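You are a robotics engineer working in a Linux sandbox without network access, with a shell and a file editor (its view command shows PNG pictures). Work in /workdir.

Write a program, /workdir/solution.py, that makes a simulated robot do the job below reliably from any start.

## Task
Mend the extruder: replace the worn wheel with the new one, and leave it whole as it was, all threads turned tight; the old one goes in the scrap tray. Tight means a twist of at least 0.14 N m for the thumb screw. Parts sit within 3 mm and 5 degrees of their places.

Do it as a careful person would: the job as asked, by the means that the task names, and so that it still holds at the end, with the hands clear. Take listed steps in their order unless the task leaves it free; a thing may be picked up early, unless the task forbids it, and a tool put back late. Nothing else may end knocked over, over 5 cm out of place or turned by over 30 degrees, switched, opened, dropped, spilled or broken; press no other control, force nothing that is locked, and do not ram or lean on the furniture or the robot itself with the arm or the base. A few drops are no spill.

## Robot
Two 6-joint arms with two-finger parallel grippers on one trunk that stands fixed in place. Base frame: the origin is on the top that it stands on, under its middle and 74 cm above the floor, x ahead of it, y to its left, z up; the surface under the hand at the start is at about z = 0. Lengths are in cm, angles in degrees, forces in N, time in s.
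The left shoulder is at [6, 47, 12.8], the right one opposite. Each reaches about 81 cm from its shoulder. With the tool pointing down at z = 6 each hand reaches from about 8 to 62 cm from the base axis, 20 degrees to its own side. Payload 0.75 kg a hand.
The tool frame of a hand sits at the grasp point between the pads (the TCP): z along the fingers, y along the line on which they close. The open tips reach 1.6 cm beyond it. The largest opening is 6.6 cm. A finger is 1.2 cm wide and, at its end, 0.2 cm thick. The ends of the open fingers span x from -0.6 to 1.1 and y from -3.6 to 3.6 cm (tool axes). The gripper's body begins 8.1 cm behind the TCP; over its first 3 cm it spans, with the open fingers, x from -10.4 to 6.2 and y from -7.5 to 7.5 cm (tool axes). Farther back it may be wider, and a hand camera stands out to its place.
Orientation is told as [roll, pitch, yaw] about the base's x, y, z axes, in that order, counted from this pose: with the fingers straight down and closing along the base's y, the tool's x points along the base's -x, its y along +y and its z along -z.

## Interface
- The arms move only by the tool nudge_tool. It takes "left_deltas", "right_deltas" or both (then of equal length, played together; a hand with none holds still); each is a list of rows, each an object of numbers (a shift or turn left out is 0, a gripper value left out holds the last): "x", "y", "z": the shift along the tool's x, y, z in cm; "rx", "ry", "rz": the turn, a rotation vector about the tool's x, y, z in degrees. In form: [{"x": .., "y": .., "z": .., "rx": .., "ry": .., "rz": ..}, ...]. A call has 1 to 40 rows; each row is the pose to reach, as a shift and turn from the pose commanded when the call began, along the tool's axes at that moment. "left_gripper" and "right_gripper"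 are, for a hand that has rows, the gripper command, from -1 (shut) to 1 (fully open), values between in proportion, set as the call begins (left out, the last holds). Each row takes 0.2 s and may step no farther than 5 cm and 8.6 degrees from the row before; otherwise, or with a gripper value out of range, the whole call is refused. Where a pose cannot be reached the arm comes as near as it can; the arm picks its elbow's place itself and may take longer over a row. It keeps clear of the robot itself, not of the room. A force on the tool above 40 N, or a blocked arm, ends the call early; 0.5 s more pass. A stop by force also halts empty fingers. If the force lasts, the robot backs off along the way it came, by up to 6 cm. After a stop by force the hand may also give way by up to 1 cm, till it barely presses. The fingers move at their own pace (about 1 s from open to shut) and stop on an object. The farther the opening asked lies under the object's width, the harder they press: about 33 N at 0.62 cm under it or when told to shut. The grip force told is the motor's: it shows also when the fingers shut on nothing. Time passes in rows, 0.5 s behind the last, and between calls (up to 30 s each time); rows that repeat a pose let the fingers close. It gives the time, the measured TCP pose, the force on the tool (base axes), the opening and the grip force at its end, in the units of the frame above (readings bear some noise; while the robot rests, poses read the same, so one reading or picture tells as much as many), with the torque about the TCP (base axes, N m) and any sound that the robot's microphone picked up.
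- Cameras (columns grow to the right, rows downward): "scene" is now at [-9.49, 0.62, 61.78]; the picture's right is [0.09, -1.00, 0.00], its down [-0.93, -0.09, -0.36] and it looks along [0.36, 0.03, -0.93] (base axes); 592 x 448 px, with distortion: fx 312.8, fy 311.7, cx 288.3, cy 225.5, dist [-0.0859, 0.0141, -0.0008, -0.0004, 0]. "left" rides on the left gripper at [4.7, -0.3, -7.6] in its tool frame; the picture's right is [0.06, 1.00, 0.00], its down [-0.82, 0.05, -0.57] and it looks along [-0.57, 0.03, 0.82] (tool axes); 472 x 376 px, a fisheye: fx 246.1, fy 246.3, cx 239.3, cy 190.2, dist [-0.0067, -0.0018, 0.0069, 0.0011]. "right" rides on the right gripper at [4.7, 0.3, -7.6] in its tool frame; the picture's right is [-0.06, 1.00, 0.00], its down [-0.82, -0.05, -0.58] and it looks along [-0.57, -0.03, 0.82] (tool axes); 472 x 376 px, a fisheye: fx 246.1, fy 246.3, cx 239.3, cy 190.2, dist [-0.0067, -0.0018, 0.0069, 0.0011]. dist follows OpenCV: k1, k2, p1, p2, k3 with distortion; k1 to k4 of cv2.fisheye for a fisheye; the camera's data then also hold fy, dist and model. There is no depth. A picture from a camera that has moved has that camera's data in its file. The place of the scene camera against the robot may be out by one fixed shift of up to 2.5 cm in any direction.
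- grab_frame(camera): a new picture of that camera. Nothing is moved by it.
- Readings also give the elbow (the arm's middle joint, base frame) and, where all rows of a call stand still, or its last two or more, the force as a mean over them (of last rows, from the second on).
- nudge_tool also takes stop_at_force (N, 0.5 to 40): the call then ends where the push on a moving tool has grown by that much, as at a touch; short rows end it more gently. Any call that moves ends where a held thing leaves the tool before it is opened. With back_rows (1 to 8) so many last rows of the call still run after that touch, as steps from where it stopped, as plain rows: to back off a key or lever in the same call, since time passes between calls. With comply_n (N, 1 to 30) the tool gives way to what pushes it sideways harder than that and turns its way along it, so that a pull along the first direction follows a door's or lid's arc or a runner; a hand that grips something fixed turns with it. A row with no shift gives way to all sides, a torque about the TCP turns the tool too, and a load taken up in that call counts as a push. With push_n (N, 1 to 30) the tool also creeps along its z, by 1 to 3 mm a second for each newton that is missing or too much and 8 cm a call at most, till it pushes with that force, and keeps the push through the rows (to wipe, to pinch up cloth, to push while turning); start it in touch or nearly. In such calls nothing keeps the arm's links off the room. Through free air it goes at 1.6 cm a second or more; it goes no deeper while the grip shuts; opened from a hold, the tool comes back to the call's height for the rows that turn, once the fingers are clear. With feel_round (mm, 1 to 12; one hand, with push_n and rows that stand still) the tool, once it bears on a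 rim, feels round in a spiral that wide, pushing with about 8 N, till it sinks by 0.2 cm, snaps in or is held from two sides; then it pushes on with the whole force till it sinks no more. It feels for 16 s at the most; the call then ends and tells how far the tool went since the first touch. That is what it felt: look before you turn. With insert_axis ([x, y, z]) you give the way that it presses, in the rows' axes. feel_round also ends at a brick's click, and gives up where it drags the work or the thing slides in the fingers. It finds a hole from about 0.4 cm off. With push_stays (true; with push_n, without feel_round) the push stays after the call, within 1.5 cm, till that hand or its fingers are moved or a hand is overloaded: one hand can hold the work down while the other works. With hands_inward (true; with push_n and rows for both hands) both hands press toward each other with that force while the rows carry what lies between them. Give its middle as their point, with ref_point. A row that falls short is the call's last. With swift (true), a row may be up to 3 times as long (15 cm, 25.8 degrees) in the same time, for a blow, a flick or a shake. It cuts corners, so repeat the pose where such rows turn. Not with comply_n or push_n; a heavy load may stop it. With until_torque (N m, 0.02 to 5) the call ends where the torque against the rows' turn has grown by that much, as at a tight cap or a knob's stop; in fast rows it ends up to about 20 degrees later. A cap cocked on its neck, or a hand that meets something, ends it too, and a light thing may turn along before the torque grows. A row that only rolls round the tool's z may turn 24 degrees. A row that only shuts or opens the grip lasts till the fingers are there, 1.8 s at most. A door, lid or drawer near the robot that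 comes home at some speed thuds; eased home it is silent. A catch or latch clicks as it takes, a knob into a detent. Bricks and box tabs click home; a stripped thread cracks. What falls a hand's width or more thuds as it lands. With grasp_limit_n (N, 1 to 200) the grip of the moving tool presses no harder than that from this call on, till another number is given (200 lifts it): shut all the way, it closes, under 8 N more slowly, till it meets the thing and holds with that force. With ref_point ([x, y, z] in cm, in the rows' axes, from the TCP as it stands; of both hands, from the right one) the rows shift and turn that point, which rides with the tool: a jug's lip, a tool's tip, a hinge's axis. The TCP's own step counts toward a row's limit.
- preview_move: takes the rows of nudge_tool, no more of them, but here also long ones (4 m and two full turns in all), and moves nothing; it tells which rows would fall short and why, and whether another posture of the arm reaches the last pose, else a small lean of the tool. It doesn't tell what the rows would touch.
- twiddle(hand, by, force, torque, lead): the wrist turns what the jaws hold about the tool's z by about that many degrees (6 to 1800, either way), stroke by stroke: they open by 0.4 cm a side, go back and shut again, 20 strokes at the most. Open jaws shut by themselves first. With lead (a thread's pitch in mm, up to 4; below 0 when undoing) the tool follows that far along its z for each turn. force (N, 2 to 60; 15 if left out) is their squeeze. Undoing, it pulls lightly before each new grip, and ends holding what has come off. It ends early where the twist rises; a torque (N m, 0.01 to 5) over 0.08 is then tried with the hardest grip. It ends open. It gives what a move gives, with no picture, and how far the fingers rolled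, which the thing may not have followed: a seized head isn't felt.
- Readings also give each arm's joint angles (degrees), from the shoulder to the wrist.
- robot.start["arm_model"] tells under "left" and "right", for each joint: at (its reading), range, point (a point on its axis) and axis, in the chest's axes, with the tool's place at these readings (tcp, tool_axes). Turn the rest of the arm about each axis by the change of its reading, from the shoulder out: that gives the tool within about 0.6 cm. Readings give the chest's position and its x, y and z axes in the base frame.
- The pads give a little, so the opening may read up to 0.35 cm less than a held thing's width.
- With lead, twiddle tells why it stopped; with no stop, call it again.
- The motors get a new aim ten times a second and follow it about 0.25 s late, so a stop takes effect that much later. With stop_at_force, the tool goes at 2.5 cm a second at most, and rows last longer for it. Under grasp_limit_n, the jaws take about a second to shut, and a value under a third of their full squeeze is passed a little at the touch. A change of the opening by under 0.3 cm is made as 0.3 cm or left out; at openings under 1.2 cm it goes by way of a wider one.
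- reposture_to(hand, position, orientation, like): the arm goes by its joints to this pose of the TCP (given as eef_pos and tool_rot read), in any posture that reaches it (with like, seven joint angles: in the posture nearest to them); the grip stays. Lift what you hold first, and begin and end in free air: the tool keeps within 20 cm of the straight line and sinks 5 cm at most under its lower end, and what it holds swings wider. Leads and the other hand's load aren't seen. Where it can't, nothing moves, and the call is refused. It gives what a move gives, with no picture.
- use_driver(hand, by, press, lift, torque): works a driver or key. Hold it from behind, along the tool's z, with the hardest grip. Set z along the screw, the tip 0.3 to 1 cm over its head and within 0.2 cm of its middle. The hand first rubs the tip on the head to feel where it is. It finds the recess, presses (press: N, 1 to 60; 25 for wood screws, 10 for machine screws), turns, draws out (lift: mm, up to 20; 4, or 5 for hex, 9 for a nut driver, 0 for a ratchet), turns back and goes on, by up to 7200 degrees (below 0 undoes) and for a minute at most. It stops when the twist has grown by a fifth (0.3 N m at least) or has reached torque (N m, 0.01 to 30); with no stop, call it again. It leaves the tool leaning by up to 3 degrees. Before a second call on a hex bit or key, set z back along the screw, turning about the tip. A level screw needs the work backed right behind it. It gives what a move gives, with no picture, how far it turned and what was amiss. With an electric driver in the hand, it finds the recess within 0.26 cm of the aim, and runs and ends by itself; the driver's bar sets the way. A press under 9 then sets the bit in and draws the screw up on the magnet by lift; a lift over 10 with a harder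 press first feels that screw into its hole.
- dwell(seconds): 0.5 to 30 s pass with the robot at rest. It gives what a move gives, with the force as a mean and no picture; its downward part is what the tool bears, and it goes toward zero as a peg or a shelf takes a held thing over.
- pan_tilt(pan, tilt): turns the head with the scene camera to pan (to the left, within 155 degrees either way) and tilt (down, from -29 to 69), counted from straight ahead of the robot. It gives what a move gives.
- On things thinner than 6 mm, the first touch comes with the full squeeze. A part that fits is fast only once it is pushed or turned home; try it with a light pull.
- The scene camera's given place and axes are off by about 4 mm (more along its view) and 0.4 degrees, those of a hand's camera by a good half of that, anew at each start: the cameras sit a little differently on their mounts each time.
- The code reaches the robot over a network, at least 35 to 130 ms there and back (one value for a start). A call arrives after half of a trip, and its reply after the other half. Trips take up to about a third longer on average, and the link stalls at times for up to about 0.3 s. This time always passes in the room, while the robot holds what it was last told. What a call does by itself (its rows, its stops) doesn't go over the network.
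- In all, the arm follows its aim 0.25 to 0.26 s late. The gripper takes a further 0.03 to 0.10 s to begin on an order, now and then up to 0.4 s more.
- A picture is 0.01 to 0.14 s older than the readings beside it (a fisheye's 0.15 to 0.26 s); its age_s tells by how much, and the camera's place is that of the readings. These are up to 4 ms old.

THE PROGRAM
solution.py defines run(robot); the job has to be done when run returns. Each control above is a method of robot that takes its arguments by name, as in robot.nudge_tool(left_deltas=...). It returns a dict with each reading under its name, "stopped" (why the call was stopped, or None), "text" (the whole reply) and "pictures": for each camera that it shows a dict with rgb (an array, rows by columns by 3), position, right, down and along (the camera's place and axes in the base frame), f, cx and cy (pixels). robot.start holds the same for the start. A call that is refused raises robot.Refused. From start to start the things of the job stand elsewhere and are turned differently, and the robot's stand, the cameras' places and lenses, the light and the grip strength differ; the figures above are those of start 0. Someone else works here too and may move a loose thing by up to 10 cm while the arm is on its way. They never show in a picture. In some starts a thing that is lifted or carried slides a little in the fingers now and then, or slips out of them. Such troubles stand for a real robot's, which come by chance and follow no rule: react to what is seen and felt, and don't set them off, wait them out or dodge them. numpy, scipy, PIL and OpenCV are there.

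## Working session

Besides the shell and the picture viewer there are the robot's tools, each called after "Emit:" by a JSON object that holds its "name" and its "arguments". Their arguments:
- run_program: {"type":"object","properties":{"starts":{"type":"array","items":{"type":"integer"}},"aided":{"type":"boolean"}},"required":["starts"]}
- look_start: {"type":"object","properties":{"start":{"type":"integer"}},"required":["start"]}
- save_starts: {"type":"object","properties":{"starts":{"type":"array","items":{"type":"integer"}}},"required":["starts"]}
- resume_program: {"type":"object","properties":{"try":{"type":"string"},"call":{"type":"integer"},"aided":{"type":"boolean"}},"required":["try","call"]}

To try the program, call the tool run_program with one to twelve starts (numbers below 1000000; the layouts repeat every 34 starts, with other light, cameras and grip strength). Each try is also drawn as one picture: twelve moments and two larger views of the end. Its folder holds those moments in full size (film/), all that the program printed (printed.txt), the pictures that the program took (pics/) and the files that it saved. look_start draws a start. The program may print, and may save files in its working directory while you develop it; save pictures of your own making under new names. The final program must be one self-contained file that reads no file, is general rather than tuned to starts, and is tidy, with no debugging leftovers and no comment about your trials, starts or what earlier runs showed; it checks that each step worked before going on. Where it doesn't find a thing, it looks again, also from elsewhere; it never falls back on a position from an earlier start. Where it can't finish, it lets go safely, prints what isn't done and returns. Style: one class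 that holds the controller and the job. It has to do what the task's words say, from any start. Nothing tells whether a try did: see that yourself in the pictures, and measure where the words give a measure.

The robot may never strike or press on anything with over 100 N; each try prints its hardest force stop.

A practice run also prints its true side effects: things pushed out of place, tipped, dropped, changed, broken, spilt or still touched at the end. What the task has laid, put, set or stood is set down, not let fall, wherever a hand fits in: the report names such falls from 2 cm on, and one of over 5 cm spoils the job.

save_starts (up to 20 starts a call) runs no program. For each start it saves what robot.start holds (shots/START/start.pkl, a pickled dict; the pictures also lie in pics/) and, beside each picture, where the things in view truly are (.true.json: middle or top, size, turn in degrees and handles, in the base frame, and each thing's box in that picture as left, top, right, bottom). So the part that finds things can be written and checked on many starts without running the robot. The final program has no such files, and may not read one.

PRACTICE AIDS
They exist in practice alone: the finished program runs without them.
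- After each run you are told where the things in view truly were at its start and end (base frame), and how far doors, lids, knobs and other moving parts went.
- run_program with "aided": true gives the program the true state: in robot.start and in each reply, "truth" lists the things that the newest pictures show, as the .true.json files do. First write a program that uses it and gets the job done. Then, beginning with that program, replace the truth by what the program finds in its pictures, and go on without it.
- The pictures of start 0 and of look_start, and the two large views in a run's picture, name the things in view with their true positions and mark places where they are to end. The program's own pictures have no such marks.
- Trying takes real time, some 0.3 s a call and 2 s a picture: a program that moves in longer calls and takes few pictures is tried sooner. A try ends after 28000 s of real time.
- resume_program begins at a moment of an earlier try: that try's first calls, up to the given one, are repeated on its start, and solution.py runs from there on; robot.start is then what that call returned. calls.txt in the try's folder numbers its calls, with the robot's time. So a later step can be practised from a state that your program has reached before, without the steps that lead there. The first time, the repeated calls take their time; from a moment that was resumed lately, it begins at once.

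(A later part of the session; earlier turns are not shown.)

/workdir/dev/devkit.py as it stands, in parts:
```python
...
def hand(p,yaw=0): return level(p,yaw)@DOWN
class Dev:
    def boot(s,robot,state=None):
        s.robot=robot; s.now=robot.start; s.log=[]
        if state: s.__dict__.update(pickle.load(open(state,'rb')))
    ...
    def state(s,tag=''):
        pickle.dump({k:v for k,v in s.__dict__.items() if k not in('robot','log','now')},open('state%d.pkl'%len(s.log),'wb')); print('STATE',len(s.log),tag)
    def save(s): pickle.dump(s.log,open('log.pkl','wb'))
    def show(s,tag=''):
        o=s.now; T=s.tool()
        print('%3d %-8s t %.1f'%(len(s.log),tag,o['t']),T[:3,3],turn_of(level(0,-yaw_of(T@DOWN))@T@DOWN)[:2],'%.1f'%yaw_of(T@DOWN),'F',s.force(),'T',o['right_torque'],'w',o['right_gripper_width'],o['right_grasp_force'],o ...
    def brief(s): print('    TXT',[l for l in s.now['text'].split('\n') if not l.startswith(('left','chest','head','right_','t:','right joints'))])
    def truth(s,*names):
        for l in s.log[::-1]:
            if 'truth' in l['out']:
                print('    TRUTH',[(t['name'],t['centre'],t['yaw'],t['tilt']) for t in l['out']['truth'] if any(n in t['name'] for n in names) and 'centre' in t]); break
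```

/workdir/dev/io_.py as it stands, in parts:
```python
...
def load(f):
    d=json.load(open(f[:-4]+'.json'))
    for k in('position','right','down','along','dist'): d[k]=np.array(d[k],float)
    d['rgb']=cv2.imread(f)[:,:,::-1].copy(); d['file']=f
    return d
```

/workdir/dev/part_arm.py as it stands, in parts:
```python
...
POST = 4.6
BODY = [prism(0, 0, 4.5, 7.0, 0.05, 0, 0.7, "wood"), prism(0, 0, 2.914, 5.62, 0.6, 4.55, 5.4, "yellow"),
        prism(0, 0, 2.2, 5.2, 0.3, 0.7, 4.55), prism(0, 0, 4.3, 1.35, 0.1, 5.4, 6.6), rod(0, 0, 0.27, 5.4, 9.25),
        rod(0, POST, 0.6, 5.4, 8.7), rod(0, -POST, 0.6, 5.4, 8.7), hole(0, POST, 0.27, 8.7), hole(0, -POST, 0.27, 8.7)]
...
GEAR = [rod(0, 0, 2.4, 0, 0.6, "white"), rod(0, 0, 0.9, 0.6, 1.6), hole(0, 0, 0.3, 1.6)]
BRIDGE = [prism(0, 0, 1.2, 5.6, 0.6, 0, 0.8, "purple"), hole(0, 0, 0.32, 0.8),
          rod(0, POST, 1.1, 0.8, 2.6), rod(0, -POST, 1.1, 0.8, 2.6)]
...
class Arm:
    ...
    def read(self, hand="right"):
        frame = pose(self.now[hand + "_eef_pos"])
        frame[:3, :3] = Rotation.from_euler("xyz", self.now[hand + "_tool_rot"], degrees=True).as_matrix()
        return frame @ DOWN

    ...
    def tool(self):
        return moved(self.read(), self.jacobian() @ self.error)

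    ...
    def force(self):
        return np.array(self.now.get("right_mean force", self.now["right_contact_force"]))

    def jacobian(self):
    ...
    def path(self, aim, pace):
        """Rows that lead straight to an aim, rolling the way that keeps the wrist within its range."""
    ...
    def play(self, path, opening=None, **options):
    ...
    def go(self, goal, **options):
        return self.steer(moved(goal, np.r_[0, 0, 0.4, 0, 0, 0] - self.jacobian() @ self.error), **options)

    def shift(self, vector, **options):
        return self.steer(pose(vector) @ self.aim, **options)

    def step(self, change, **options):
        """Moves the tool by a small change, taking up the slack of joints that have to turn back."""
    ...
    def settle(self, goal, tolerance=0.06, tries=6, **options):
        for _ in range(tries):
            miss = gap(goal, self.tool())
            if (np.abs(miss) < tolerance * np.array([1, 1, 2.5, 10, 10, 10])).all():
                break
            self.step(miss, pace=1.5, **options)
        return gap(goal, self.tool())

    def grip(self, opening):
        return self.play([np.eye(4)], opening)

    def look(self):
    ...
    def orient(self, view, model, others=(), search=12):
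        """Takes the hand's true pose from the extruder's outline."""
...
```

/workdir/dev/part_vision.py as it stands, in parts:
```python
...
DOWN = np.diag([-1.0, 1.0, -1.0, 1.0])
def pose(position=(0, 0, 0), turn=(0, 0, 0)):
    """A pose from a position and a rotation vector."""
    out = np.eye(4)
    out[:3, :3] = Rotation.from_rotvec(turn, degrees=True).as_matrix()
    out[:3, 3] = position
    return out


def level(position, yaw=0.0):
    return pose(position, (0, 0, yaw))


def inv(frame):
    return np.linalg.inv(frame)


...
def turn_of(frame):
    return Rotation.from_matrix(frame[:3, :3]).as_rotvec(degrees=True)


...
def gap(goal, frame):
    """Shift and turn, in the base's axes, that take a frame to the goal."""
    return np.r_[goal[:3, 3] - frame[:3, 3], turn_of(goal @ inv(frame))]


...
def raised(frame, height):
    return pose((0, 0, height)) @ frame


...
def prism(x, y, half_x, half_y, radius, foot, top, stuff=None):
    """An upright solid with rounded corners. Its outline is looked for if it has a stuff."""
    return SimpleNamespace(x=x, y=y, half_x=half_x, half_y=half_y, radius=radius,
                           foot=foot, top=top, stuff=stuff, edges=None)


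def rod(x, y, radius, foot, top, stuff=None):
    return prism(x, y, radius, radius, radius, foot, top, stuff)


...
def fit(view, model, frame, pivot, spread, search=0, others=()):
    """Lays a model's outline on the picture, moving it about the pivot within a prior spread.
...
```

Emit:
{"name": "resume_program", "arguments": {"try": "017_start1", "call": 408, "aided": true}}

```text
start 1: the program ran to its end; ended at 514 s after 19 calls; force stops 0; side effects: ex gear is still touched; picture: runs/018_start1/film.png
truly, at the start (base frame, cm): new wheel middle [5.5, -21.0, 0.8], turned 63.0 degrees; reduction gear middle [12.0, -6.0, 7.8], turned -90.0 degrees; extruder bridge middle [12.0, -6.0, 9.1], turned -90.0 degrees; thumb screw middle [12.0, -1.4, 9.6], turned -90.0 degrees; thumb screw middle [12.0, -10.6, 9.6], turned -90.0 degrees; scrap top [16.5, 5.8, 0.4], turned 177.0 degrees; leaflet middle [42.1, -32.0, 13.3], turned 90.0 degrees; screw block middle [18.0, -24.0, 0.9], turned -90.0 degrees; leaflet middle [41.5, 16.1, 13.3], turned -84.0 degrees
truly, at the end (base frame, cm): reduction gear middle [12.0, -6.0, 7.8], turned -75.0 degrees; extruder bridge middle [21.4, -14.1, 0.4], turned -89.0 degrees; thumb screw middle [21.2, -9.5, 1.3], turned -149.0 degrees; thumb screw middle [21.3, -18.6, 1.3], turned -135.0 degrees; worn wheel middle [15.9, 5.8, 1.2], turned -92.0 degrees; scrap top [16.5, 5.8, 0.4], turned 177.0 degrees; scrap tray middle [16.5, 5.8, 1.3], turned 177.0 degrees; screw block middle [18.0, -24.0, 0.9], turned -90.0 degrees; leaflet middle [41.5, 16.1, 13.3], turned -84.0 degrees; leaflet middle [42.1, -32.0, 13.3], turned 90.0 degrees
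TRY [ 0.04 -0.03  0.93]
      [ 0.04 -0.09  0.28] [-0.4 -0.3  0.8]
      [-0.    0.02 -0.22] [-1.   1.7  2.3]
      [-0.    0.01 -0.75] [-0.5  1.4  1.1]
  down    [-0.    0.01 -1.11] [0.5 1.4 2.7] [-0.08, -0.06, 0.05]
    TXT []
  down    [ 0.01  0.02 -1.48] [-0.2 -0.1  9. ] [-0.06, -0.04, 0.0]
    TXT []
  down    [ 0.    0.02 -1.51] [-0.6 -2.1 10.6] [0.03, 0.03, 0.0]
    TXT []
    TRUTH [('reduction gear', [12.0, -6.0, 8.5], -80.0, 2)]
STATE 11 stall
  wiggle 7 [ 0.03 -0.   -1.95] [-1.8 -2.6  3.9] [0.11, -0.11, -0.31] 101.47018525128652
    TXT []
    TRUTH [('reduction gear', [12.0, -6.0, 8.1], -75.0, 1)]
  wiggle -7 [-0.04 -0.01 -2.13] [-0.5  2.4  3. ] [-0.09, 0.05, 0.08] 96.5815910013348
    TXT []
    TRUTH [('reduction gear', [12.0, -6.0, 7.9], -80.0, 1)]
  wiggle -7 [-0.07 -0.01 -2.15] [0.5 1.5 3.2] [-0.1, 0.07, 0.17] 89.87727025922277
    TXT []
    TRUTH [('reduction gear', [12.0, -6.0, 7.9], -81.0, 1)]
  wiggle 7 [ 0.01 -0.   -2.22] [-0.7 -1.3  3.8] [-0.06, -0.11, -0.23] 94.99211719975516
    TXT []
    TRUTH [('reduction gear', [12.0, -6.0, 7.8], -75.0, 1)]
STATE 19
```

```bash
cd /workdir; tail -2 runs/018_start1/calls.txt; cat > solution.py <<'EOF'
import sys,time; sys.path.insert(0,'/workdir/dev')
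from part_arm import *
from devkit import *
class X(Dev,Arm):
    def __init__(s): pass
def run(robot):
  a=X(); a.boot(robot,'/workdir/runs/018_start1/state19.pkl')
  try:
    a.now=pickle.load(open('/workdir/runs/018_start1/log.pkl','rb'))[-2]['out']
    def loc(model=BODY,others=()):
        v=a.look(); r=a.orient(v,model,others); print('  orient',len(a.log),'%.2f'%r.share,r.count,a.error,a.jacobian()@a.error); return v
    def see(model,W,spread=(1,1,.3,0,0,0),search=20,v=None):
        v=v or a.look(); F=inv(v.camera)@W; r=fit(v,model,F,F,spread,search); W=v.camera@r.frame
        print('  part',len(a.log),W[:3,3],turn_of(W),'%.2f'%r.share,r.count,'in hand',(inv(a.tool())@W)[:3,3],turn_of(inv(a.tool()@DOWN)@W)); return W
    a.grip(3.2); a.go(hand((12,-6,15),90))
    seated=[(GEAR,level((12,-6,7)))]
    v=loc(BODY,seated); see(GEAR,level((12,-6,7)),(0,0,.6,0,0,0),8,v)
    a.go(hand((21.4,-14.1,15),90),opening=3.8); a.go(hand((21.4,-14.1,6),90))
    W=see(BRIDGE,level((21.4,-14.1,0),0),(1,1,.05,0,0,5))
    G=pose((0,-.3,1.7),(0,0,90))@DOWN
    print(a.settle(raised(W@G,2),tolerance=.1)); a.show('hover'); W=see(BRIDGE,W,(1,1,.05,0,0,5))
    print(a.settle(W@G)); a.show('down'); W=see(BRIDGE,W,(1,1,.05,0,0,5))
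    a.grip(0); a.show('shut'); W=see(BRIDGE,W,(.3,.3,.05,0,0,3),8); held=inv(a.tool())@W
    a.shift((0,0,4)); W=see(BRIDGE,a.tool()@held,(.3,.3,.1,3,3,3),8); held=inv(a.tool())@W; a.truth('bridge','thumb')
    a.go(hand((21.4,-14.1,15),90)); a.go(level((12,-6,12))@inv(held))
    for k in range(2):
        v=loc(BODY,seated+[(BRIDGE,a.tool()@held)]); W=see(BRIDGE,a.tool()@held,(.1,.1,.1,2,2,2),8,v); held=inv(a.tool())@W
        goal=level((12,-6,9.2+(1.6,1.0)[k]))@inv(held)
        print(a.settle(goal,tolerance=.05)); a.show('over')
    v=loc(BODY,seated+[(BRIDGE,a.tool()@held)]); W=see(BRIDGE,a.tool()@held,(.1,.1,.1,2,2,2),8,v); a.truth('bridge','thumb')
    a.held=held; a.state()
    part=lambda:np.r_[(a.tool()@held)[:3,3]-(12,-6,8.7),turn_of(a.tool()@held)]
    at=lambda z:level((12,-6,8.7+z))@inv(held)
    for k in range(8):
        z=part()[2]; a.step(gap(at(z-.3),a.tool()),rest=1); print('  down   ',part(),a.force(),a.now['right_torque']); a.brief()
        v=loc(BODY,seated+[(BRIDGE,a.tool()@held)]); W=see(BRIDGE,a.tool()@held,(.1,.1,.1,2,2,2),8,v); a.truth('bridge','thumb')
        if z-part()[2]<.1 and a.force()[2]>8: break
    a.state()
  finally: a.save()
EOF
```

```text
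426 514.0 s nudge_tool
427 514.1 s grab_frame
```

Emit:
{"name": "resume_program", "arguments": {"try": "018_start1", "call": 427, "aided": true}}

```text
start 1: the program ran to its end; ended at 551 s after 43 calls; force stops 0; side effects: ex cover is still touched; picture: runs/019_start1/film.png
truly, at the start (base frame, cm): new wheel middle [5.5, -21.0, 0.8], turned 63.0 degrees; reduction gear middle [12.0, -6.0, 7.8], turned -90.0 degrees; extruder bridge middle [12.0, -6.0, 9.1], turned -90.0 degrees; thumb screw middle [12.0, -1.4, 9.6], turned -90.0 degrees; thumb screw middle [12.0, -10.6, 9.6], turned -90.0 degrees; scrap top [16.5, 5.8, 0.4], turned 177.0 degrees; leaflet middle [42.1, -32.0, 13.3], turned 90.0 degrees; screw block middle [18.0, -24.0, 0.9], turned -90.0 degrees; leaflet middle [41.5, 16.1, 13.3], turned -84.0 degrees
truly, at the end (base frame, cm): reduction gear middle [12.0, -6.0, 7.8], turned -76.0 degrees; extruder bridge middle [12.0, -6.0, 9.1], turned -90.0 degrees; thumb screw middle [12.0, -1.4, 9.9], turned -151.0 degrees; thumb screw middle [12.0, -10.6, 9.9], turned -136.0 degrees; worn wheel middle [15.9, 5.8, 1.2], turned -92.0 degrees; scrap top [16.5, 5.8, 0.4], turned 177.0 degrees; scrap tray middle [16.5, 5.8, 1.3], turned 177.0 degrees; screw block middle [18.0, -24.0, 0.9], turned -90.0 degrees; leaflet middle [41.5, 16.1, 13.3], turned -84.0 degrees; leaflet middle [42.1, -32.0, 13.3], turned 90.0 degrees
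 -0.43 -0.92 -3.7   1.1 ]
  part 28 [12.03 -6.   10.68] [-0.09  0.22 -0.01] 0.95 73 in hand [-0.31  0.01  1.71] [  0.33   0.83 -89.75]
[-0.05  0.07  0.03  0.17  0.06 -0.06]
 34 over     t 546.2 [12.03 -6.39 11.88] [-0.8  -0.15] 89.8 F [-0.5 -0.6 -2.9] T [0.1, 0.03, 0.02] w 2.27 32.9 
  orient 35 0.99 151 [ 1.61  1.31 -1.12 -4.01  0.05  1.52] [ 0.27  0.44 -0.43 -0.95 -3.71  1.28]
  part 35 [12.02 -6.1  10.16] [-0.21  0.06  0.13] 0.92 71 in hand [-0.31  0.01  1.71] [  0.45   0.93 -89.78]
    TRUTH [('extruder bridge', [12.0, -6.1, 10.5], -90.0, 1), ('thumb screw', [12.0, -1.5, 11.0], -151.0, 1), ('thumb screw', [12.0, -10.7, 11.0], -136.0, 1)]
STATE 35 
  down    [-0.   -0.09  0.78 -0.49 -0.07 -0.09] [0.4 0.1 1.9] [-0.08, -0.01, 0.03]
    TXT []
  orient 37 1.00 158 [ 1.52  1.09 -0.93 -3.95 -0.22  1.51] [ 0.31  0.44 -0.37 -0.63 -3.69  1.24]
  part 37 [12.04 -6.09  9.55] [-0.1  -0.02 -0.23] 0.95 73 in hand [-0.31  0.01  1.71] [  0.43   0.8  -89.79]
    TRUTH [('extruder bridge', [12.0, -6.1, 9.8], -90.0, 1), ('thumb screw', [12.0, -1.5, 10.3], -152.0, 1), ('thumb screw', [12.0, -10.7, 10.3], -137.0, 1)]
  down    [ 0.   -0.05  0.2  -0.28 -0.05 -0.13] [-0.9  0.8  1.3] [-0.01, 0.0, 0.04]
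    TXT []
  orient 39 0.99 159 [ 1.46  1.1  -0.9  -3.86 -0.23  1.46] [ 0.31  0.42 -0.4  -0.64 -3.59  1.26]
  part 39 [12.01 -6.07  8.89] [-0.06  0.19 -0.21] 1.00 77 in hand [-0.31  0.01  1.7 ] [  0.63   0.76 -89.79]
    TRUTH [('extruder bridge', [12.0, -6.0, 9.2], -90.0, 1), ('thumb screw', [12.0, -1.4, 9.9], -151.0, 0), ('thumb screw', [12.0, -10.6, 9.9], -136.0, 0)]
  down    [ 0.03  0.01  0.09 -0.12  0.05  0.25] [ 0.5 -1.1 15.1] [-0.37, 0.02, -0.02]
    TXT []
  orient 41 0.99 166 [ 1.48  1.04 -0.77 -3.87 -0.37  1.51] [ 0.29  0.41 -0.42 -0.58 -3.6   1.24]
  part 41 [12.01 -6.01  8.77] [-0.06  0.14  0.14] 1.00 77 in hand [-0.31  0.01  1.71] [  0.42   0.92 -89.84]
    TRUTH [('extruder bridge', [12.0, -6.0, 9.1], -90.0, 1), ('thumb screw', [12.0, -1.4, 9.9], -151.0, 0), ('thumb screw', [12.0, -10.6, 9.9], -136.0, 0)]
  down    [ 0.01  0.01  0.06  0.54 -0.06  0.27] [-1.2 -3.  19.9] [-0.41, 0.08, -0.01]
    TXT []
  orient 43 0.99 171 [ 1.49  1.14 -0.9  -3.89 -0.22  1.5 ] [ 0.29  0.42 -0.42 -0.69 -3.58  1.29]
  part 43 [12.01 -6.    8.77] [0.01 0.07 0.15] 0.99 76 in hand [-0.3   0.01  1.71] [  0.1    1.25 -89.9 ]
    TRUTH [('extruder bridge', [12.0, -6.0, 9.1], -90.0, 1), ('thumb screw', [12.0, -1.4, 9.9], -151.0, 0), ('thumb screw', [12.0, -10.6, 9.9], -136.0, 0)]
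STATE 43
```

```bash
cd /workdir; cat runs/019_start1/printed.txt; ls runs/019_start1/pics | tail -20
```

```text
  orient 3 1.00 240 [ 1.54  1.24 -1.05 -3.92 -0.15  1.5 ] [ 0.32  0.46 -0.46 -0.8  -3.81  0.95]
  part 3 [12.  -6.   6.9] [ 0.  0. -0.] 0.31 25 in hand [-0.34 -0.06  6.31] [  2.25  -2.7  -89.63]
  part 6 [ 21.49 -14.     0.01] [0.   0.   1.29] 0.96 103 in hand [-0.17 -0.15  6.24] [ -0.05  -0.93 -89.72]
[ 0.03  0.05 -0.05 -0.13 -0.01 -0.04]
 11 hover    t 525.5 [ 21.46 -14.35   3.76] [ 0.01 -0.13] 91.3 F [ 1.9  4.3 -1.8] T [-0.01, -0.01, -0.02] w 3.76 0.0 
  part 12 [ 21.49 -13.99   0.01] [-0.    0.    1.33] 0.96 101 in hand [-0.35 -0.04  3.76] [ -0.11   0.1  -89.99]
[ 0.01  0.05  0.1   0.08 -0.12  0.31]
 16 down     t 530.2 [ 21.49 -14.34   1.61] [0.13 0.08] 91.0 F [-1.  -0.8 -3.5] T [0.07, -0.03, 0.02] w 3.76 0.0 
  part 17 [ 21.49 -13.96  -0.  ] [0.   0.   1.34] 0.98 100 in hand [-0.39 -0.01  1.61] [ -0.04  -0.16 -89.68]
 18 shut     t 531.6 [ 21.55 -14.25   1.7 ] [ 0.12 -0.02] 91.0 F [-0.55 -0.47 -0.85] T [0.07, -0.05, 0.01] w 2.27 33.4 
  part 19 [ 21.54 -13.95   0.  ] [0.   0.   1.32] 0.97 76 in hand [-0.3 -0.   1.7] [ -0.11  -0.08 -89.7 ]
  part 21 [ 21.61 -13.96   3.73] [-0.78  0.49  1.1 ] 0.95 73 in hand [-0.31  0.    1.71] [  0.05   0.46 -89.7 ]
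    TRUTH [('extruder bridge', [21.5, -14.0, 4.1], -89.0, 0), ('thumb screw', [21.4, -9.5, 4.6], -150.0, 0), ('thumb screw', [21.6, -18.6, 4.7], -135.0, 0)]
  orient 24 0.99 138 [ 1.55  1.41 -1.3  -3.96  0.22  1.45] [ 0.32  0.47 -0.41 -1.03 -3.7   1.16]
  part 24 [11.88 -6.26 11.21] [-0.65  0.05 -0.26] 0.94 72 in hand [-0.32  0.    1.72] [  0.21   0.67 -89.73]
[-0.05 -0.01  0.11  0.18 -0.08 -0.13]
 27 over     t 539.6 [12.03 -6.31 12.4 ] [-0.48 -0.11] 89.9 F [ 0.1  0.5 -2.8] T [-0.09, 0.0, -0.02] w 2.27 33.1 
  orient 28 1.00 151 [ 1.57  1.32 -1.15 -3.98  0.03  1.58] [ 0.29  0.46 -0.43 -0.92 -3.7   1.1 ]
  part 28 [12.03 -6.   10.68] [-0.09  0.22 -0.01] 0.95 73 in hand [-0.31  0.01  1.71] [  0.33   0.83 -89.75]
[-0.05  0.07  0.03  0.17  0.06 -0.06]
 34 over     t 546.2 [12.03 -6.39 11.88] [-0.8  -0.15] 89.8 F [-0.5 -0.6 -2.9] T [0.1, 0.03, 0.02] w 2.27 32.9 
  orient 35 0.99 151 [ 1.61  1.31 -1.12 -4.01  0.05  1.52] [ 0.27  0.44 -0.43 -0.95 -3.71  1.28]
  part 35 [12.02 -6.1  10.16] [-0.21  0.06  0.13] 0.92 71 in hand [-0.31  0.01  1.71] [  0.45   0.93 -89.78]
    TRUTH [('extruder bridge', [12.0, -6.1, 10.5], -90.0, 1), ('thumb screw', [12.0, -1.5, 11.0], -151.0, 1), ('thumb screw', [12.0, -10.7, 11.0], -136.0, 1)]
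STATE 35 
  down    [-0.   -0.09  0.78 -0.49 -0.07 -0.09] [0.4 0.1 1.9] [-0.08, -0.01, 0.03]
    TXT []
  orient 37 1.00 158 [ 1.52  1.09 -0.93 -3.95 -0.22  1.51] [ 0.31  0.44 -0.37 -0.63 -3.69  1.24]
  part 37 [12.04 -6.09  9.55] [-0.1  -0.02 -0.23] 0.95 73 in hand [-0.31  0.01  1.71] [  0.43   0.8  -89.79]
    TRUTH [('extruder bridge', [12.0, -6.1, 9.8], -90.0, 1), ('thumb screw', [12.0, -1.5, 10.3], -152.0, 1), ('thumb screw', [12.0, -10.7, 10.3], -137.0, 1)]
  down    [ 0.   -0.05  0.2  -0.28 -0.05 -0.13] [-0.9  0.8  1.3] [-0.01, 0.0, 0.04]
    TXT []
  orient 39 0.99 159 [ 1.46  1.1  -0.9  -3.86 -0.23  1.46] [ 0.31  0.42 -0.4  -0.64 -3.59  1.26]
  part 39 [12.01 -6.07  8.89] [-0.06  0.19 -0.21] 1.00 77 in hand [-0.31  0.01  1.7 ] [  0.63   0.76 -89.79]
    TRUTH [('extruder bridge', [12.0, -6.0, 9.2], -90.0, 1), ('thumb screw', [12.0, -1.4, 9.9], -151.0, 0), ('thumb screw', [12.0, -10.6, 9.9], -136.0, 0)]
  down    [ 0.03  0.01  0.09 -0.12  0.05  0.25] [ 0.5 -1.1 15.1] [-0.37, 0.02, -0.02]
    TXT []
  orient 41 0.99 166 [ 1.48  1.04 -0.77 -3.87 -0.37  1.51] [ 0.29  0.41 -0.42 -0.58 -3.6   1.24]
  part 41 [12.01 -6.01  8.77] [-0.06  0.14  0.14] 1.00 77 in hand [-0.31  0.01  1.71] [  0.42   0.92 -89.84]
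    TRUTH [('extruder bridge', [12.0, -6.0, 9.1], -90.0, 1), ('thumb screw', [12.0, -1.4, 9.9], -151.0, 0), ('thumb screw', [12.0, -10.6, 9.9], -136.0, 0)]
  down    [ 0.01  0.01  0.06  0.54 -0.06  0.27] [-1.2 -3.  19.9] [-0.41, 0.08, -0.01]
    TXT []
  orient 43 0.99 171 [ 1.49  1.14 -0.9  -3.89 -0.22  1.5 ] [ 0.29  0.42 -0.42 -0.69 -3.58  1.29]
  part 43 [12.01 -6.    8.77] [0.01 0.07 0.15] 0.99 76 in hand [-0.3   0.01  1.71] [  0.1    1.25 -89.9 ]
    TRUTH [('extruder bridge', [12.0, -6.0, 9.1], -90.0, 1), ('thumb screw', [12.0, -1.4, 9.9], -151.0, 0), ('thumb screw', [12.0, -10.6, 9.9], -136.0, 0)]
STATE 43 
507_right.json
507_right.png
509_right.json
509_right.png
511_right.json
511_right.png
514_right.json
514_right.png
518_right.json
518_right.png
525_right.json
525_right.png
527_right.json
527_right.png
529_right.json
529_right.png
531_right.json
531_right.png
533_right.json
533_right.png
```

```bash
cd /workdir; for r in 007 008 009; do echo == $r; cat runs/${r}_start1/solution.py; done; head -70 runs/009_start1/printed.txt; tail -2 runs/019_start1/calls.txt
```

```text
== 007
import sys,time; sys.path.insert(0,'/workdir/dev')
from ctl import *
def run(robot):
  a=C(robot); a.resume('/workdir/runs/006_start1/state18.pkl')
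  try:
    a.roll(150); a.show('back'); a.locate()
    for k in range(6):
        a.grip(0); a.show('shut')
        if k==0:
            for j in range(3): a.roll(-10); a.show('r')
            o=a.roll(-270)
        else: o=a.roll(-300,dz=-0.1)
        a.show('rolled'); brief(o); a.locate(); a.truth('thumb screw')
        if k==5: break
        a.grip(3); a.roll(300); a.show('back')
    a.state()
    for k in range(3): a.rel([0,0,1]); a.show('up')
    a.locate(); a.truth('thumb screw')
  finally: a.save()
== 008
import sys,time; sys.path.insert(0,'/workdir/dev')
from ctl import *
def run(robot):
  a=C(robot); a.resume('/workdir/runs/007_start1/state33.pkl')
  try:
    a.dp=np.array([.05,.42,-.3]); a.dR=pose(turn=(0,-3.3,.5))[:3,:3]
    a.grip(3.4); a.rel([0,0,4]); a.roll(150); a.locate(); a.truth('thumb screw')
    T=P([11.85,-1.4,14],[0,0,90]); a.move(T); a.servo(T); a.locate()
    T[2,3]=11.5; a.servo(T); a.locate(); a.servo(T)
    print(robot.preview_move(right_deltas=[dict(rz=150),dict(rz=0),dict(rz=-150)])['text'])
    for k in range(6):
        a.roll(150 if k==0 else 300); a.show('back')
        a.grip(0); a.roll(-300,dz=-0.07); a.show('rolled'); a.grip(3)
    a.rel([0,0,4]); a.roll(150); a.locate(); a.truth('thumb screw')
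    T=P([12,-6,14],[0,0,90]); a.move(T,right_gripper=.3); a.servo(T); a.locate()
    T[2,3]=10.2; a.servo(T); a.locate(); a.servo(T)
    a.state()
    a.grip(0); a.show('shut'); a.locate()
    for k in range(4): a.rel([0,0,1]); a.show('up')
    a.model=BODY+GEAR; a.locate(); a.truth('thumb screw'); a.truth('extruder bridge')
    a.state()
  finally: a.save()
== 009
import sys,time; sys.path.insert(0,'/workdir/dev')
from ctl import *
def run(robot):
  a=C(robot); a.resume('/workdir/runs/008_start1/state64.pkl')
  try:
    a.dp=np.array([.68,.3,-.3]); a.dR=pose(turn=(0,-3.5,1.2))[:3,:3]
    a.move(P([22,-14,15],[0,0,90])); a.move(P([22,-14,3.5],[0,0,90])); a.show('over'); a.pic()
    for k in range(6): a.rel([0,0,-.45]); a.show('down'); a.truth('extruder bridge')
    a.grip(4); a.rel([0,0,5]); a.pic(); a.truth('extruder bridge'); a.truth('thumb screw')
    a.move(P([18,-10,15],[0,0,90]),right_gripper=1)
    for p,r in (([12,-6,13],[0,0,90]),([12,-6,12],[0,0,0]),([12,-6,12],[0,0,180])):
        a.move(P(p,r)); a.locate()
    T=P([11.85,-6,12],[0,0,90]); a.move(T,right_gripper=0); a.servo(T); a.locate()
    T[2,3]=9.4; a.servo(T); a.locate(); a.servo(T)
    a.grip(0); a.show('shut'); a.locate()
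    for k in range(4): a.rel([0,0,1]); a.show('up')
    a.model=BODY; a.locate(); a.truth('reduction gear')
    a.state()
    a.move(P([12,-31,14],[0,0,90])); a.move(P([10,-28,4],[0,0,90])); a.show('over'); a.pic()
    for k in range(5): a.rel([0,0,-.45]); a.show('down'); a.truth('reduction gear')
    a.grip(4); a.rel([0,0,5]); a.pic(); a.truth('reduction gear')
    a.move(P([12,-20,15],[0,0,90]),right_gripper=1)
    for p,r in (([12,-6,13],[0,0,90]),([12,-6,11],[0,0,0]),([12,-6,11],[0,0,180]),([12,-6,11],[0,0,240]),([12,-6,11],[0,0,135]),([12,-6,11],[0,0,45]),([12,-6,11],[0,0,-60]),([10,-6,12],[0,-25,0]),([12,-10,12],[25,0,90]),([14,-6,12],[0,25,180])):
        a.move(P(p,r)); a.locate()
    print(a.last['truth'])
    a.state()
  finally: a.save()
over t 175.1 [21.26, -14.23, 4.02] [3.6, 0.3, 88.8] F [-0.12, 0.4, 0.43] T [-0.11, 0.06, 0.02] w 2.27 32.8 None
down t 176.4 [21.2, -14.36, 3.56] [3.6, 0.4, 88.8] F [0.07, 0.23, 0.59] T [-0.06, 0.01, 0.0] w 2.27 33.0 None
  TRUTH [([21.4, -14.1, 2.2], -89.0, 2)]
down t 177.6 [21.22, -14.3, 3.16] [3.6, 0.3, 88.8] F [-0.17, 0.52, 0.96] T [-0.12, 0.01, 0.04] w 2.27 33.6 None
  TRUTH [([21.5, -14.1, 1.8], -89.0, 2)]
down t 178.8 [21.21, -14.27, 2.74] [3.6, 0.3, 88.8] F [0.31, 0.51, 1.0] T [-0.1, 0.07, 0.0] w 2.27 33.5 None
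  TRUTH [([21.5, -14.0, 1.4], -89.0, 2)]
down t 180.0 [21.26, -14.32, 2.3] [3.6, 0.3, 88.8] F [0.02, 0.7, 0.93] T [-0.09, 0.06, 0.01] w 2.27 33.5 None
  TRUTH [([21.5, -14.1, 1.0], -89.0, 2)]
down t 181.2 [21.26, -14.3, 1.92] [3.6, 0.2, 88.7] F [0.48, 0.17, 3.82] T [-0.11, -0.05, 0.04] w 2.27 32.9 None
  TRUTH [([21.5, -14.1, 0.6], -89.0, 1)]
down t 182.4 [21.26, -14.3, 1.91] [3.5, 0.2, 88.7] F [-2.56, -4.95, 18.83] T [-0.22, -0.19, 0.01] w 2.27 33.0 None
  TRUTH [([21.5, -14.1, 0.6], -89.0, 1)]
  TRUTH [([21.4, -14.1, 0.4], -89.0, 0)]
  TRUTH [([21.2, -9.5, 1.3], -149.0, 10), ([21.3, -18.6, 1.3], -135.0, 11)]
  loc 15 [11.67 -6.39 12.94] [-1.34  0.84 89.81] err [ 0.38  0.28 -0.27] [ 0.2  -4.95  1.09] 0.82 233
  loc 17 [11.47 -6.18 12.61] [-1.3  -0.71  0.16] err [-0.11  0.09  0.15] [-0.63 -5.41  1.08] 0.74 122
  loc 19 [12.09 -5.77 11.91] [ -3.94  -1.71 -96.37] err [ 0.2   0.51 -0.21] [-1.03 -1.75  1.17] 0.85 156
  servo 4 [-0.65 -0.1   0.26] [  -7.42   -2.27 -171.68]
  loc 26 [12.54 -6.28 11.99] [ -5.67   0.94 -97.89] err [0.24 0.13 0.04] [ 1.86 -1.32  1.31] 0.82 117
  servo 4 [-1.43  0.47 -2.45] [ -10.51    1.93 -169.63]
  loc 32 [13.35 -6.47 11.77] [  -7.55    0.38 -100.11] err [ 0.31  0.13 -0.04] [ 1.65 -0.87  1.3 ] 0.84 127
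  servo 4 [-2.09  0.64 -2.15] [ -13.86    1.96 -166.97]
shut t 210.6 [13.69, -6.83, 11.53] [-10.0, -1.6, -104.0] F [0.12, 1.0, 1.75] T [-0.08, 0.02, 0.03] w 0.0 26.4 None
  loc 39 [14.11 -6.39 11.57] [  -9.31   -3.15 -102.73] err [0.42 0.44 0.04] [-1.67 -0.32  1.29] 0.81 140
up t 211.9 [13.85, -7.1, 11.74] [-10.1, -2.5, -104.1] F [-0.71, -1.56, -1.33] T [-0.02, 0.0, -0.02] w 0.0 25.1 None
up t 213.1 [14.04, -7.12, 12.37] [-10.2, -3.0, -104.1] F [-0.63, -1.3, -1.65] T [0.11, -0.04, -0.05] w 0.0 25.9 None
up t 214.3 [14.24, -7.15, 13.02] [-10.2, -3.4, -104.1] F [-0.31, 0.1, -2.66] T [0.11, 0.01, -0.03] w 0.0 26.2 None
up t 215.5 [14.52, -7.23, 13.86] [-10.2, -3.6, -104.1] F [-0.33, 0.31, -2.37] T [0.11, -0.01, -0.01] w 0.0 26.7 None
  loc 44 [15.06 -6.87 13.89] [  -9.29   -4.35 -103.21] err [0.54 0.36 0.03] [-0.94 -0.71  0.95] 0.77 151
  TRUTH [([12.0, -6.0, 7.8], -90.0, 0)]
STATE 44
over t 219.7 [2.73, -0.97, 18.06] [-10.5, 1.8, -80.4] F [0.33, 6.03, 1.73] T [-0.12, 0.05, 0.01] w 0.0 25.6 None
down t 221.0 [2.75, -1.02, 17.79] [-10.5, 2.0, -80.4] F [1.57, 5.64, 2.79] T [-0.09, 0.26, -0.01] w 0.0 25.8 None
  TRUTH [([12.0, -6.0, 7.8], -90.0, 0)]
down t 222.2 [2.8, -1.01, 17.61] [-10.4, 2.4, -80.5] F [2.66, 5.26, 4.17] T [-0.07, 0.39, 0.02] w 0.0 25.9 None
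  TRUTH [([12.0, -6.0, 7.8], -90.0, 0)]
down t 223.4 [2.82, -1.03, 17.38] [-10.4, 2.6, -80.6] F [3.39, 4.88, 4.95] T [-0.06, 0.52, 0.02] w 0.0 26.1 None
  TRUTH [([12.0, -6.0, 7.8], -90.0, 0)]
down t 224.6 [2.89, -1.04, 17.12] [-10.3, 2.8, -80.6] F [4.39, 3.78, 5.9] T [-0.02, 0.63, 0.06] w 0.0 25.8 None
  TRUTH [([12.0, -6.0, 7.8], -90.0, 0)]
down t 225.8 [2.9, -1.06, 16.91] [-10.2, 3.0, -80.7] F [5.19, 3.3, 6.64] T [0.03, 0.84, 0.12] w 0.0 25.0 None
  TRUTH [([12.0, -6.0, 7.8], -90.0, 0)]
  TRUTH [([12.0, -6.0, 7.8], -90.0, 0)]
  loc 58 [  7.49 -23.18  26.81] [ -8.75   1.51 -79.94] err [0.76 0.25 0.29] [-0.98 -1.85 -0.11] 1.0 59
Traceback (most recent call last):
  File "solution.py", line 24, in run
    a.move(P(p,r)); a.locate()
                    ~~~~~~~~^^
  File "/workdir/dev/ctl.py", line 19, in locate
    T=at@inv(r['frame'])@inv(m)
             ~^^^^^^^^^
TypeError: 'NoneType' object is not subscriptable
469 550.9 s nudge_tool
470 551.0 s grab_frame
```

```bash
cd /workdir; cat > solution.py <<'EOF'
import sys,time; sys.path.insert(0,'/workdir/dev')
from part_arm import *
from devkit import *
class X(Dev,Arm):
    def __init__(s): pass
    def roll(a,angle,dz=0,step=20,**k):
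        n=int(np.ceil(abs(angle)/step))
        return a.play([pose((0,0,dz*i/n),(0,0,angle*i/n)) for i in range(1,n+1)],**k)
def run(robot):
  a=X(); a.boot(robot,'/workdir/runs/019_start1/state43.pkl')
  try:
    a.now=pickle.load(open('/workdir/runs/019_start1/log.pkl','rb'))[-2]['out']
    def loc(model=BODY+[prism(0,0,1.2,5.6,.6,8.7,9.5,'purple'),rod(0,0,2.4,7,7.6),rod(0,POST,1.1,9.5,11.3),rod(0,-POST,1.1,9.5,11.3)],others=()):
        v=a.look(); r=a.orient(v,model,others); print('  orient',len(a.log),'%.2f'%r.share,r.count,a.error,a.jacobian()@a.error); return v
    a.step(np.array([0,0,.15,0,0,0])); a.grip(3.6); a.go(hand((12,-6,14),90)); loc(); a.truth('bridge','thumb')
    a.go(hand((12,-10.6,14),90),opening=3.2); loc()
    a.go(hand((12,-10.6,11.7),90)); loc(); print(a.settle(hand((12,-10.6,11.5),90))); loc()
    a.roll(-150); a.show('back'); a.state()
    for k in range(8):
        a.grip(0); a.show('shut')
        y0=a.now['right_joint angles'][-1]
        o=a.roll(300,dz=.07,step=12,until_torque=.15); a.show('rolled'); a.brief(); print(a.now['right_joint angles'][-1]-y0)
        a.look(); a.truth('thumb')
        if o['stopped'] or 'measured one' in o['text']: break
        a.grip(3.2); a.roll(-300); a.show('back')
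    a.state()
  finally: a.save()
EOF
```

```text
(no output)
```

Emit:
{"name": "resume_program", "arguments": {"try": "019_start1", "call": 470, "aided": true}}

```text
start 1: the program ran to its end; ended at 624 s after 43 calls; force stops 0; side effects: ex screw1 is still touched; picture: runs/020_start1/film.png
truly, at the start (base frame, cm): new wheel middle [5.5, -21.0, 0.8], turned 63.0 degrees; reduction gear middle [12.0, -6.0, 7.8], turned -90.0 degrees; extruder bridge middle [12.0, -6.0, 9.1], turned -90.0 degrees; thumb screw middle [12.0, -1.4, 9.6], turned -90.0 degrees; thumb screw middle [12.0, -10.6, 9.6], turned -90.0 degrees; scrap top [16.5, 5.8, 0.4], turned 177.0 degrees; leaflet middle [42.1, -32.0, 13.3], turned 90.0 degrees; screw block middle [18.0, -24.0, 0.9], turned -90.0 degrees; leaflet middle [41.5, 16.1, 13.3], turned -84.0 degrees
truly, at the end (base frame, cm): reduction gear middle [12.0, -6.0, 7.8], turned -76.0 degrees; extruder bridge middle [12.0, -6.0, 9.1], turned -90.0 degrees; thumb screw middle [12.0, -1.4, 9.9], turned -151.0 degrees; thumb screw middle [12.0, -10.6, 9.6], turned 146.0 degrees; worn wheel middle [15.9, 5.8, 1.2], turned -92.0 degrees; scrap top [16.5, 5.8, 0.4], turned 177.0 degrees; screw block middle [18.0, -24.0, 0.9], turned -90.0 degrees; scrap tray middle [16.5, 5.8, 1.3], turned 177.0 degrees; leaflet middle [41.5, 16.1, 13.3], turned -84.0 degrees; leaflet middle [42.1, -32.0, 13.3], turned 90.0 degrees
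    t 577.3 [ 11.94 -10.61  11.36] [ 0.21 -0.17] -120.0 F [ 0.32  2.71 -0.03] T [-0.07, 0.01, -0.04] w 1.84 33.0 
 22 rolled   t 582.9 [ 11.97 -10.6   11.31] [-0.08 -0.22] -59.6 F [0.8 2.9 0.6] T [0.06, -0.07, 0.04] w 1.84 32.8 
    TXT []
299.4
    TRUTH [('thumb screw', [12.0, -1.4, 9.9], -151.0, 0), ('thumb screw', [12.0, -10.6, 9.8], -14.0, 0)]
 25 back     t 587.6 [ 11.96 -10.61  11.37] [ 0.1  -0.13] -120.7 F [ 0.1  2.  -0.5] T [-0.1, -0.01, -0.03] w 3.24 0.2 
 26 shut     t 588.6 [ 11.95 -10.59  11.37] [ 0.11 -0.08] -120.0 F [-0.01  1.98 -0.67] T [0.08, 0.03, 0.0] w 1.84 32.8 
 27 rolled   t 594.2 [ 11.96 -10.58  11.32] [ 0.01 -0.12] -59.5 F [ 0.8  3.1 -0.3] T [0.11, -0.22, 0.03] w 1.84 32.8 
    TXT []
299.4
    TRUTH [('thumb screw', [12.0, -1.4, 9.9], -151.0, 0), ('thumb screw', [12.0, -10.6, 9.7], 47.0, 0)]
 30 back     t 599.0 [ 11.92 -10.58  11.36] [-0.    0.04] -120.4 F [-0.4  3.1  0.4] T [-0.11, 0.01, 0.03] w 3.22 0.2 
 31 shut     t 600.0 [ 11.95 -10.58  11.36] [0.   0.02] -120.1 F [ 0.08  2.16 -0.18] T [0.01, 0.08, -0.08] w 1.84 33.3 
 32 rolled   t 605.6 [ 11.95 -10.58  11.31] [0.01 0.08] -59.6 F [0.8 1.4 0.2] T [-0.02, -0.06, 0.01] w 1.84 32.9 
    TXT []
299.5
    TRUTH [('thumb screw', [12.0, -1.4, 9.9], -151.0, 0), ('thumb screw', [12.0, -10.6, 9.7], 108.0, 0)]
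 35 back     t 610.4 [ 11.92 -10.58  11.34] [-0.11  0.14] -120.5 F [ 0.4  1.5 -1. ] T [0.0, 0.02, 0.03] w 3.24 0.1 
 36 shut     t 611.4 [ 11.95 -10.59  11.35] [-0.01  0.13] -120.3 F [ 0.56  2.06 -0.24] T [-0.02, 0.06, -0.04] w 1.85 33.4 
 37 rolled   t 617.0 [ 11.95 -10.59  11.29] [0.2  0.08] -59.4 F [-0.1  2.9  0.7] T [-0.13, 0.0, 0.08] w 1.84 33.0 
    TXT []
299.1
    TRUTH [('thumb screw', [12.0, -1.4, 9.9], -151.0, 0), ('thumb screw', [12.0, -10.6, 9.6], 169.0, 0)]
 40 back     t 621.7 [ 11.86 -10.57  11.31] [-0.11  0.24] -120.4 F [0.  1.2 0.4] T [-0.1, -0.04, 0.01] w 3.22 0.0 
 41 shut     t 622.7 [ 11.95 -10.6   11.31] [-0.01  0.22] -120.1 F [0.28 1.58 0.33] T [-0.16, -0.03, 0.01] w 1.85 32.8 
 42 rolled   t 624.1 [ 11.95 -10.6   11.31] [-0.11  0.23] -147.8 F [-0.8 -1.   3.5] T [-0.15, 0.08, -0.18] w 1.85 33.3 stopped in row 4 (right hand): the torque grew by the amount asked; the commanded pose is now the measured one
    TXT ['stopped in row 4 (right hand): the torque grew by the amount asked; the commanded pose is now the measured one']
27.69999999999999
    TRUTH [('thumb screw', [12.0, -1.4, 9.9], -151.0, 0), ('thumb screw', [12.0, -10.6, 9.6], 146.0, 0)]
STATE 43
```

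```bash
cd /workdir; cat runs/020_start1/printed.txt
```

```text
  orient 4 0.99 272 [ 1.62  1.22 -0.96 -4.03 -0.16  1.62] [ 0.29  0.43 -0.47 -0.84 -3.86  1.04]
    TRUTH [('extruder bridge', [12.0, -6.0, 9.1], -90.0, 0), ('thumb screw', [12.0, -1.4, 9.9], -151.0, 0), ('thumb screw', [12.0, -10.6, 9.9], -136.0, 0)]
  orient 6 0.98 313 [ 1.69  1.05 -0.81 -3.96 -0.27  1.68] [ 0.34  0.39 -0.36 -0.81 -3.76  1.17]
  orient 8 0.99 300 [ 1.71  1.13 -0.92 -4.09 -0.17  1.78] [ 0.33  0.4  -0.36 -0.9  -3.76  1.35]
[-0.02  0.04  0.13  0.35 -0.05  0.22]
  orient 14 0.99 294 [ 1.74  1.19 -0.85 -4.1  -0.17  1.82] [ 0.31  0.36 -0.43 -1.03 -3.72  1.36]
 15 back     t 564.4 [ 12.02 -10.6   11.33] [ 0.3  -0.23] -120.7 F [ 0.1  2.7 -0.8] T [0.06, -0.02, 0.02] w 3.17 0.1 
STATE 15 
 16 shut     t 565.6 [ 11.94 -10.58  11.33] [ 0.21 -0.28] -120.0 F [ 0.24  2.86 -0.34] T [0.09, -0.02, 0.0] w 1.85 33.1 
 17 rolled   t 571.2 [ 11.96 -10.59  11.28] [-0.2  -0.14] -59.3 F [-0.2  4.3 -1.6] T [0.15, -0.07, 0.03] w 1.85 33.1 
    TXT []
299.1
    TRUTH [('thumb screw', [12.0, -1.4, 9.9], -151.0, 0), ('thumb screw', [12.0, -10.6, 9.9], -74.0, 0)]
 20 back     t 576.1 [ 11.91 -10.6   11.35] [ 0.2  -0.15] -120.3 F [ 0.6  2.2 -0.9] T [-0.09, 0.01, 0.0] w 3.26 0.0 
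 21 shut     t 577.3 [ 11.94 -10.61  11.36] [ 0.21 -0.17] -120.0 F [ 0.32  2.71 -0.03] T [-0.07, 0.01, -0.04] w 1.84 33.0 
 22 rolled   t 582.9 [ 11.97 -10.6   11.31] [-0.08 -0.22] -59.6 F [0.8 2.9 0.6] T [0.06, -0.07, 0.04] w 1.84 32.8 
    TXT []
299.4
    TRUTH [('thumb screw', [12.0, -1.4, 9.9], -151.0, 0), ('thumb screw', [12.0, -10.6, 9.8], -14.0, 0)]
 25 back     t 587.6 [ 11.96 -10.61  11.37] [ 0.1  -0.13] -120.7 F [ 0.1  2.  -0.5] T [-0.1, -0.01, -0.03] w 3.24 0.2 
 26 shut     t 588.6 [ 11.95 -10.59  11.37] [ 0.11 -0.08] -120.0 F [-0.01  1.98 -0.67] T [0.08, 0.03, 0.0] w 1.84 32.8 
 27 rolled   t 594.2 [ 11.96 -10.58  11.32] [ 0.01 -0.12] -59.5 F [ 0.8  3.1 -0.3] T [0.11, -0.22, 0.03] w 1.84 32.8 
    TXT []
299.4
    TRUTH [('thumb screw', [12.0, -1.4, 9.9], -151.0, 0), ('thumb screw', [12.0, -10.6, 9.7], 47.0, 0)]
 30 back     t 599.0 [ 11.92 -10.58  11.36] [-0.    0.04] -120.4 F [-0.4  3.1  0.4] T [-0.11, 0.01, 0.03] w 3.22 0.2 
 31 shut     t 600.0 [ 11.95 -10.58  11.36] [0.   0.02] -120.1 F [ 0.08  2.16 -0.18] T [0.01, 0.08, -0.08] w 1.84 33.3 
 32 rolled   t 605.6 [ 11.95 -10.58  11.31] [0.01 0.08] -59.6 F [0.8 1.4 0.2] T [-0.02, -0.06, 0.01] w 1.84 32.9 
    TXT []
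299.5
    TRUTH [('thumb screw', [12.0, -1.4, 9.9], -151.0, 0), ('thumb screw', [12.0, -10.6, 9.7], 108.0, 0)]
 35 back     t 610.4 [ 11.92 -10.58  11.34] [-0.11  0.14] -120.5 F [ 0.4  1.5 -1. ] T [0.0, 0.02, 0.03] w 3.24 0.1 
 36 shut     t 611.4 [ 11.95 -10.59  11.35] [-0.01  0.13] -120.3 F [ 0.56  2.06 -0.24] T [-0.02, 0.06, -0.04] w 1.85 33.4 
 37 rolled   t 617.0 [ 11.95 -10.59  11.29] [0.2  0.08] -59.4 F [-0.1  2.9  0.7] T [-0.13, 0.0, 0.08] w 1.84 33.0 
    TXT []
299.1
    TRUTH [('thumb screw', [12.0, -1.4, 9.9], -151.0, 0), ('thumb screw', [12.0, -10.6, 9.6], 169.0, 0)]
 40 back     t 621.7 [ 11.86 -10.57  11.31] [-0.11  0.24] -120.4 F [0.  1.2 0.4] T [-0.1, -0.04, 0.01] w 3.22 0.0 
 41 shut     t 622.7 [ 11.95 -10.6   11.31] [-0.01  0.22] -120.1 F [0.28 1.58 0.33] T [-0.16, -0.03, 0.01] w 1.85 32.8 
 42 rolled   t 624.1 [ 11.95 -10.6   11.31] [-0.11  0.23] -147.8 F [-0.8 -1.   3.5] T [-0.15, 0.08, -0.18] w 1.85 33.3 stopped in row 4 (right hand): the torque grew by the amount asked; the commanded pose is now the measured one
    TXT ['stopped in row 4 (right hand): the torque grew by the amount asked; the commanded pose is now the measured one']
27.69999999999999
    TRUTH [('thumb screw', [12.0, -1.4, 9.9], -151.0, 0), ('thumb screw', [12.0, -10.6, 9.6], 146.0, 0)]
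STATE 43 
```

```bash
cd /workdir; tail -1 runs/020_start1/calls.txt; cat > solution.py <<'EOF'
import sys,time; sys.path.insert(0,'/workdir/dev')
from part_arm import *
from devkit import *
class X(Dev,Arm):
    def __init__(s): pass
    def roll(a,angle,dz=0,step=20,rest=0,**k):
        n=int(np.ceil(abs(angle)/step)); p=[pose((0,0,dz*i/n),(0,0,angle*i/n)) for i in range(1,n+1)]
        return a.play(p+p[-1:]*rest,**k)
def run(robot):
  a=X(); a.boot(robot,'/workdir/runs/020_start1/state43.pkl')
  try:
    a.now=pickle.load(open('/workdir/runs/020_start1/log.pkl','rb'))[-2]['out']
    print(a.now['text']); a.aim=a.read()
    for k in range(24):
        o=a.roll(0 if k==0 else 4,step=4,rest=3) if k else a.play([np.eye(4)]*4); a.show('r'); a.brief(); print(a.now['right_joint angles'][-1])
        a.look(); a.truth('thumb')
    print(o['text'])
  finally: a.save()
EOF
```

```text
513 624.2 s grab_frame
```

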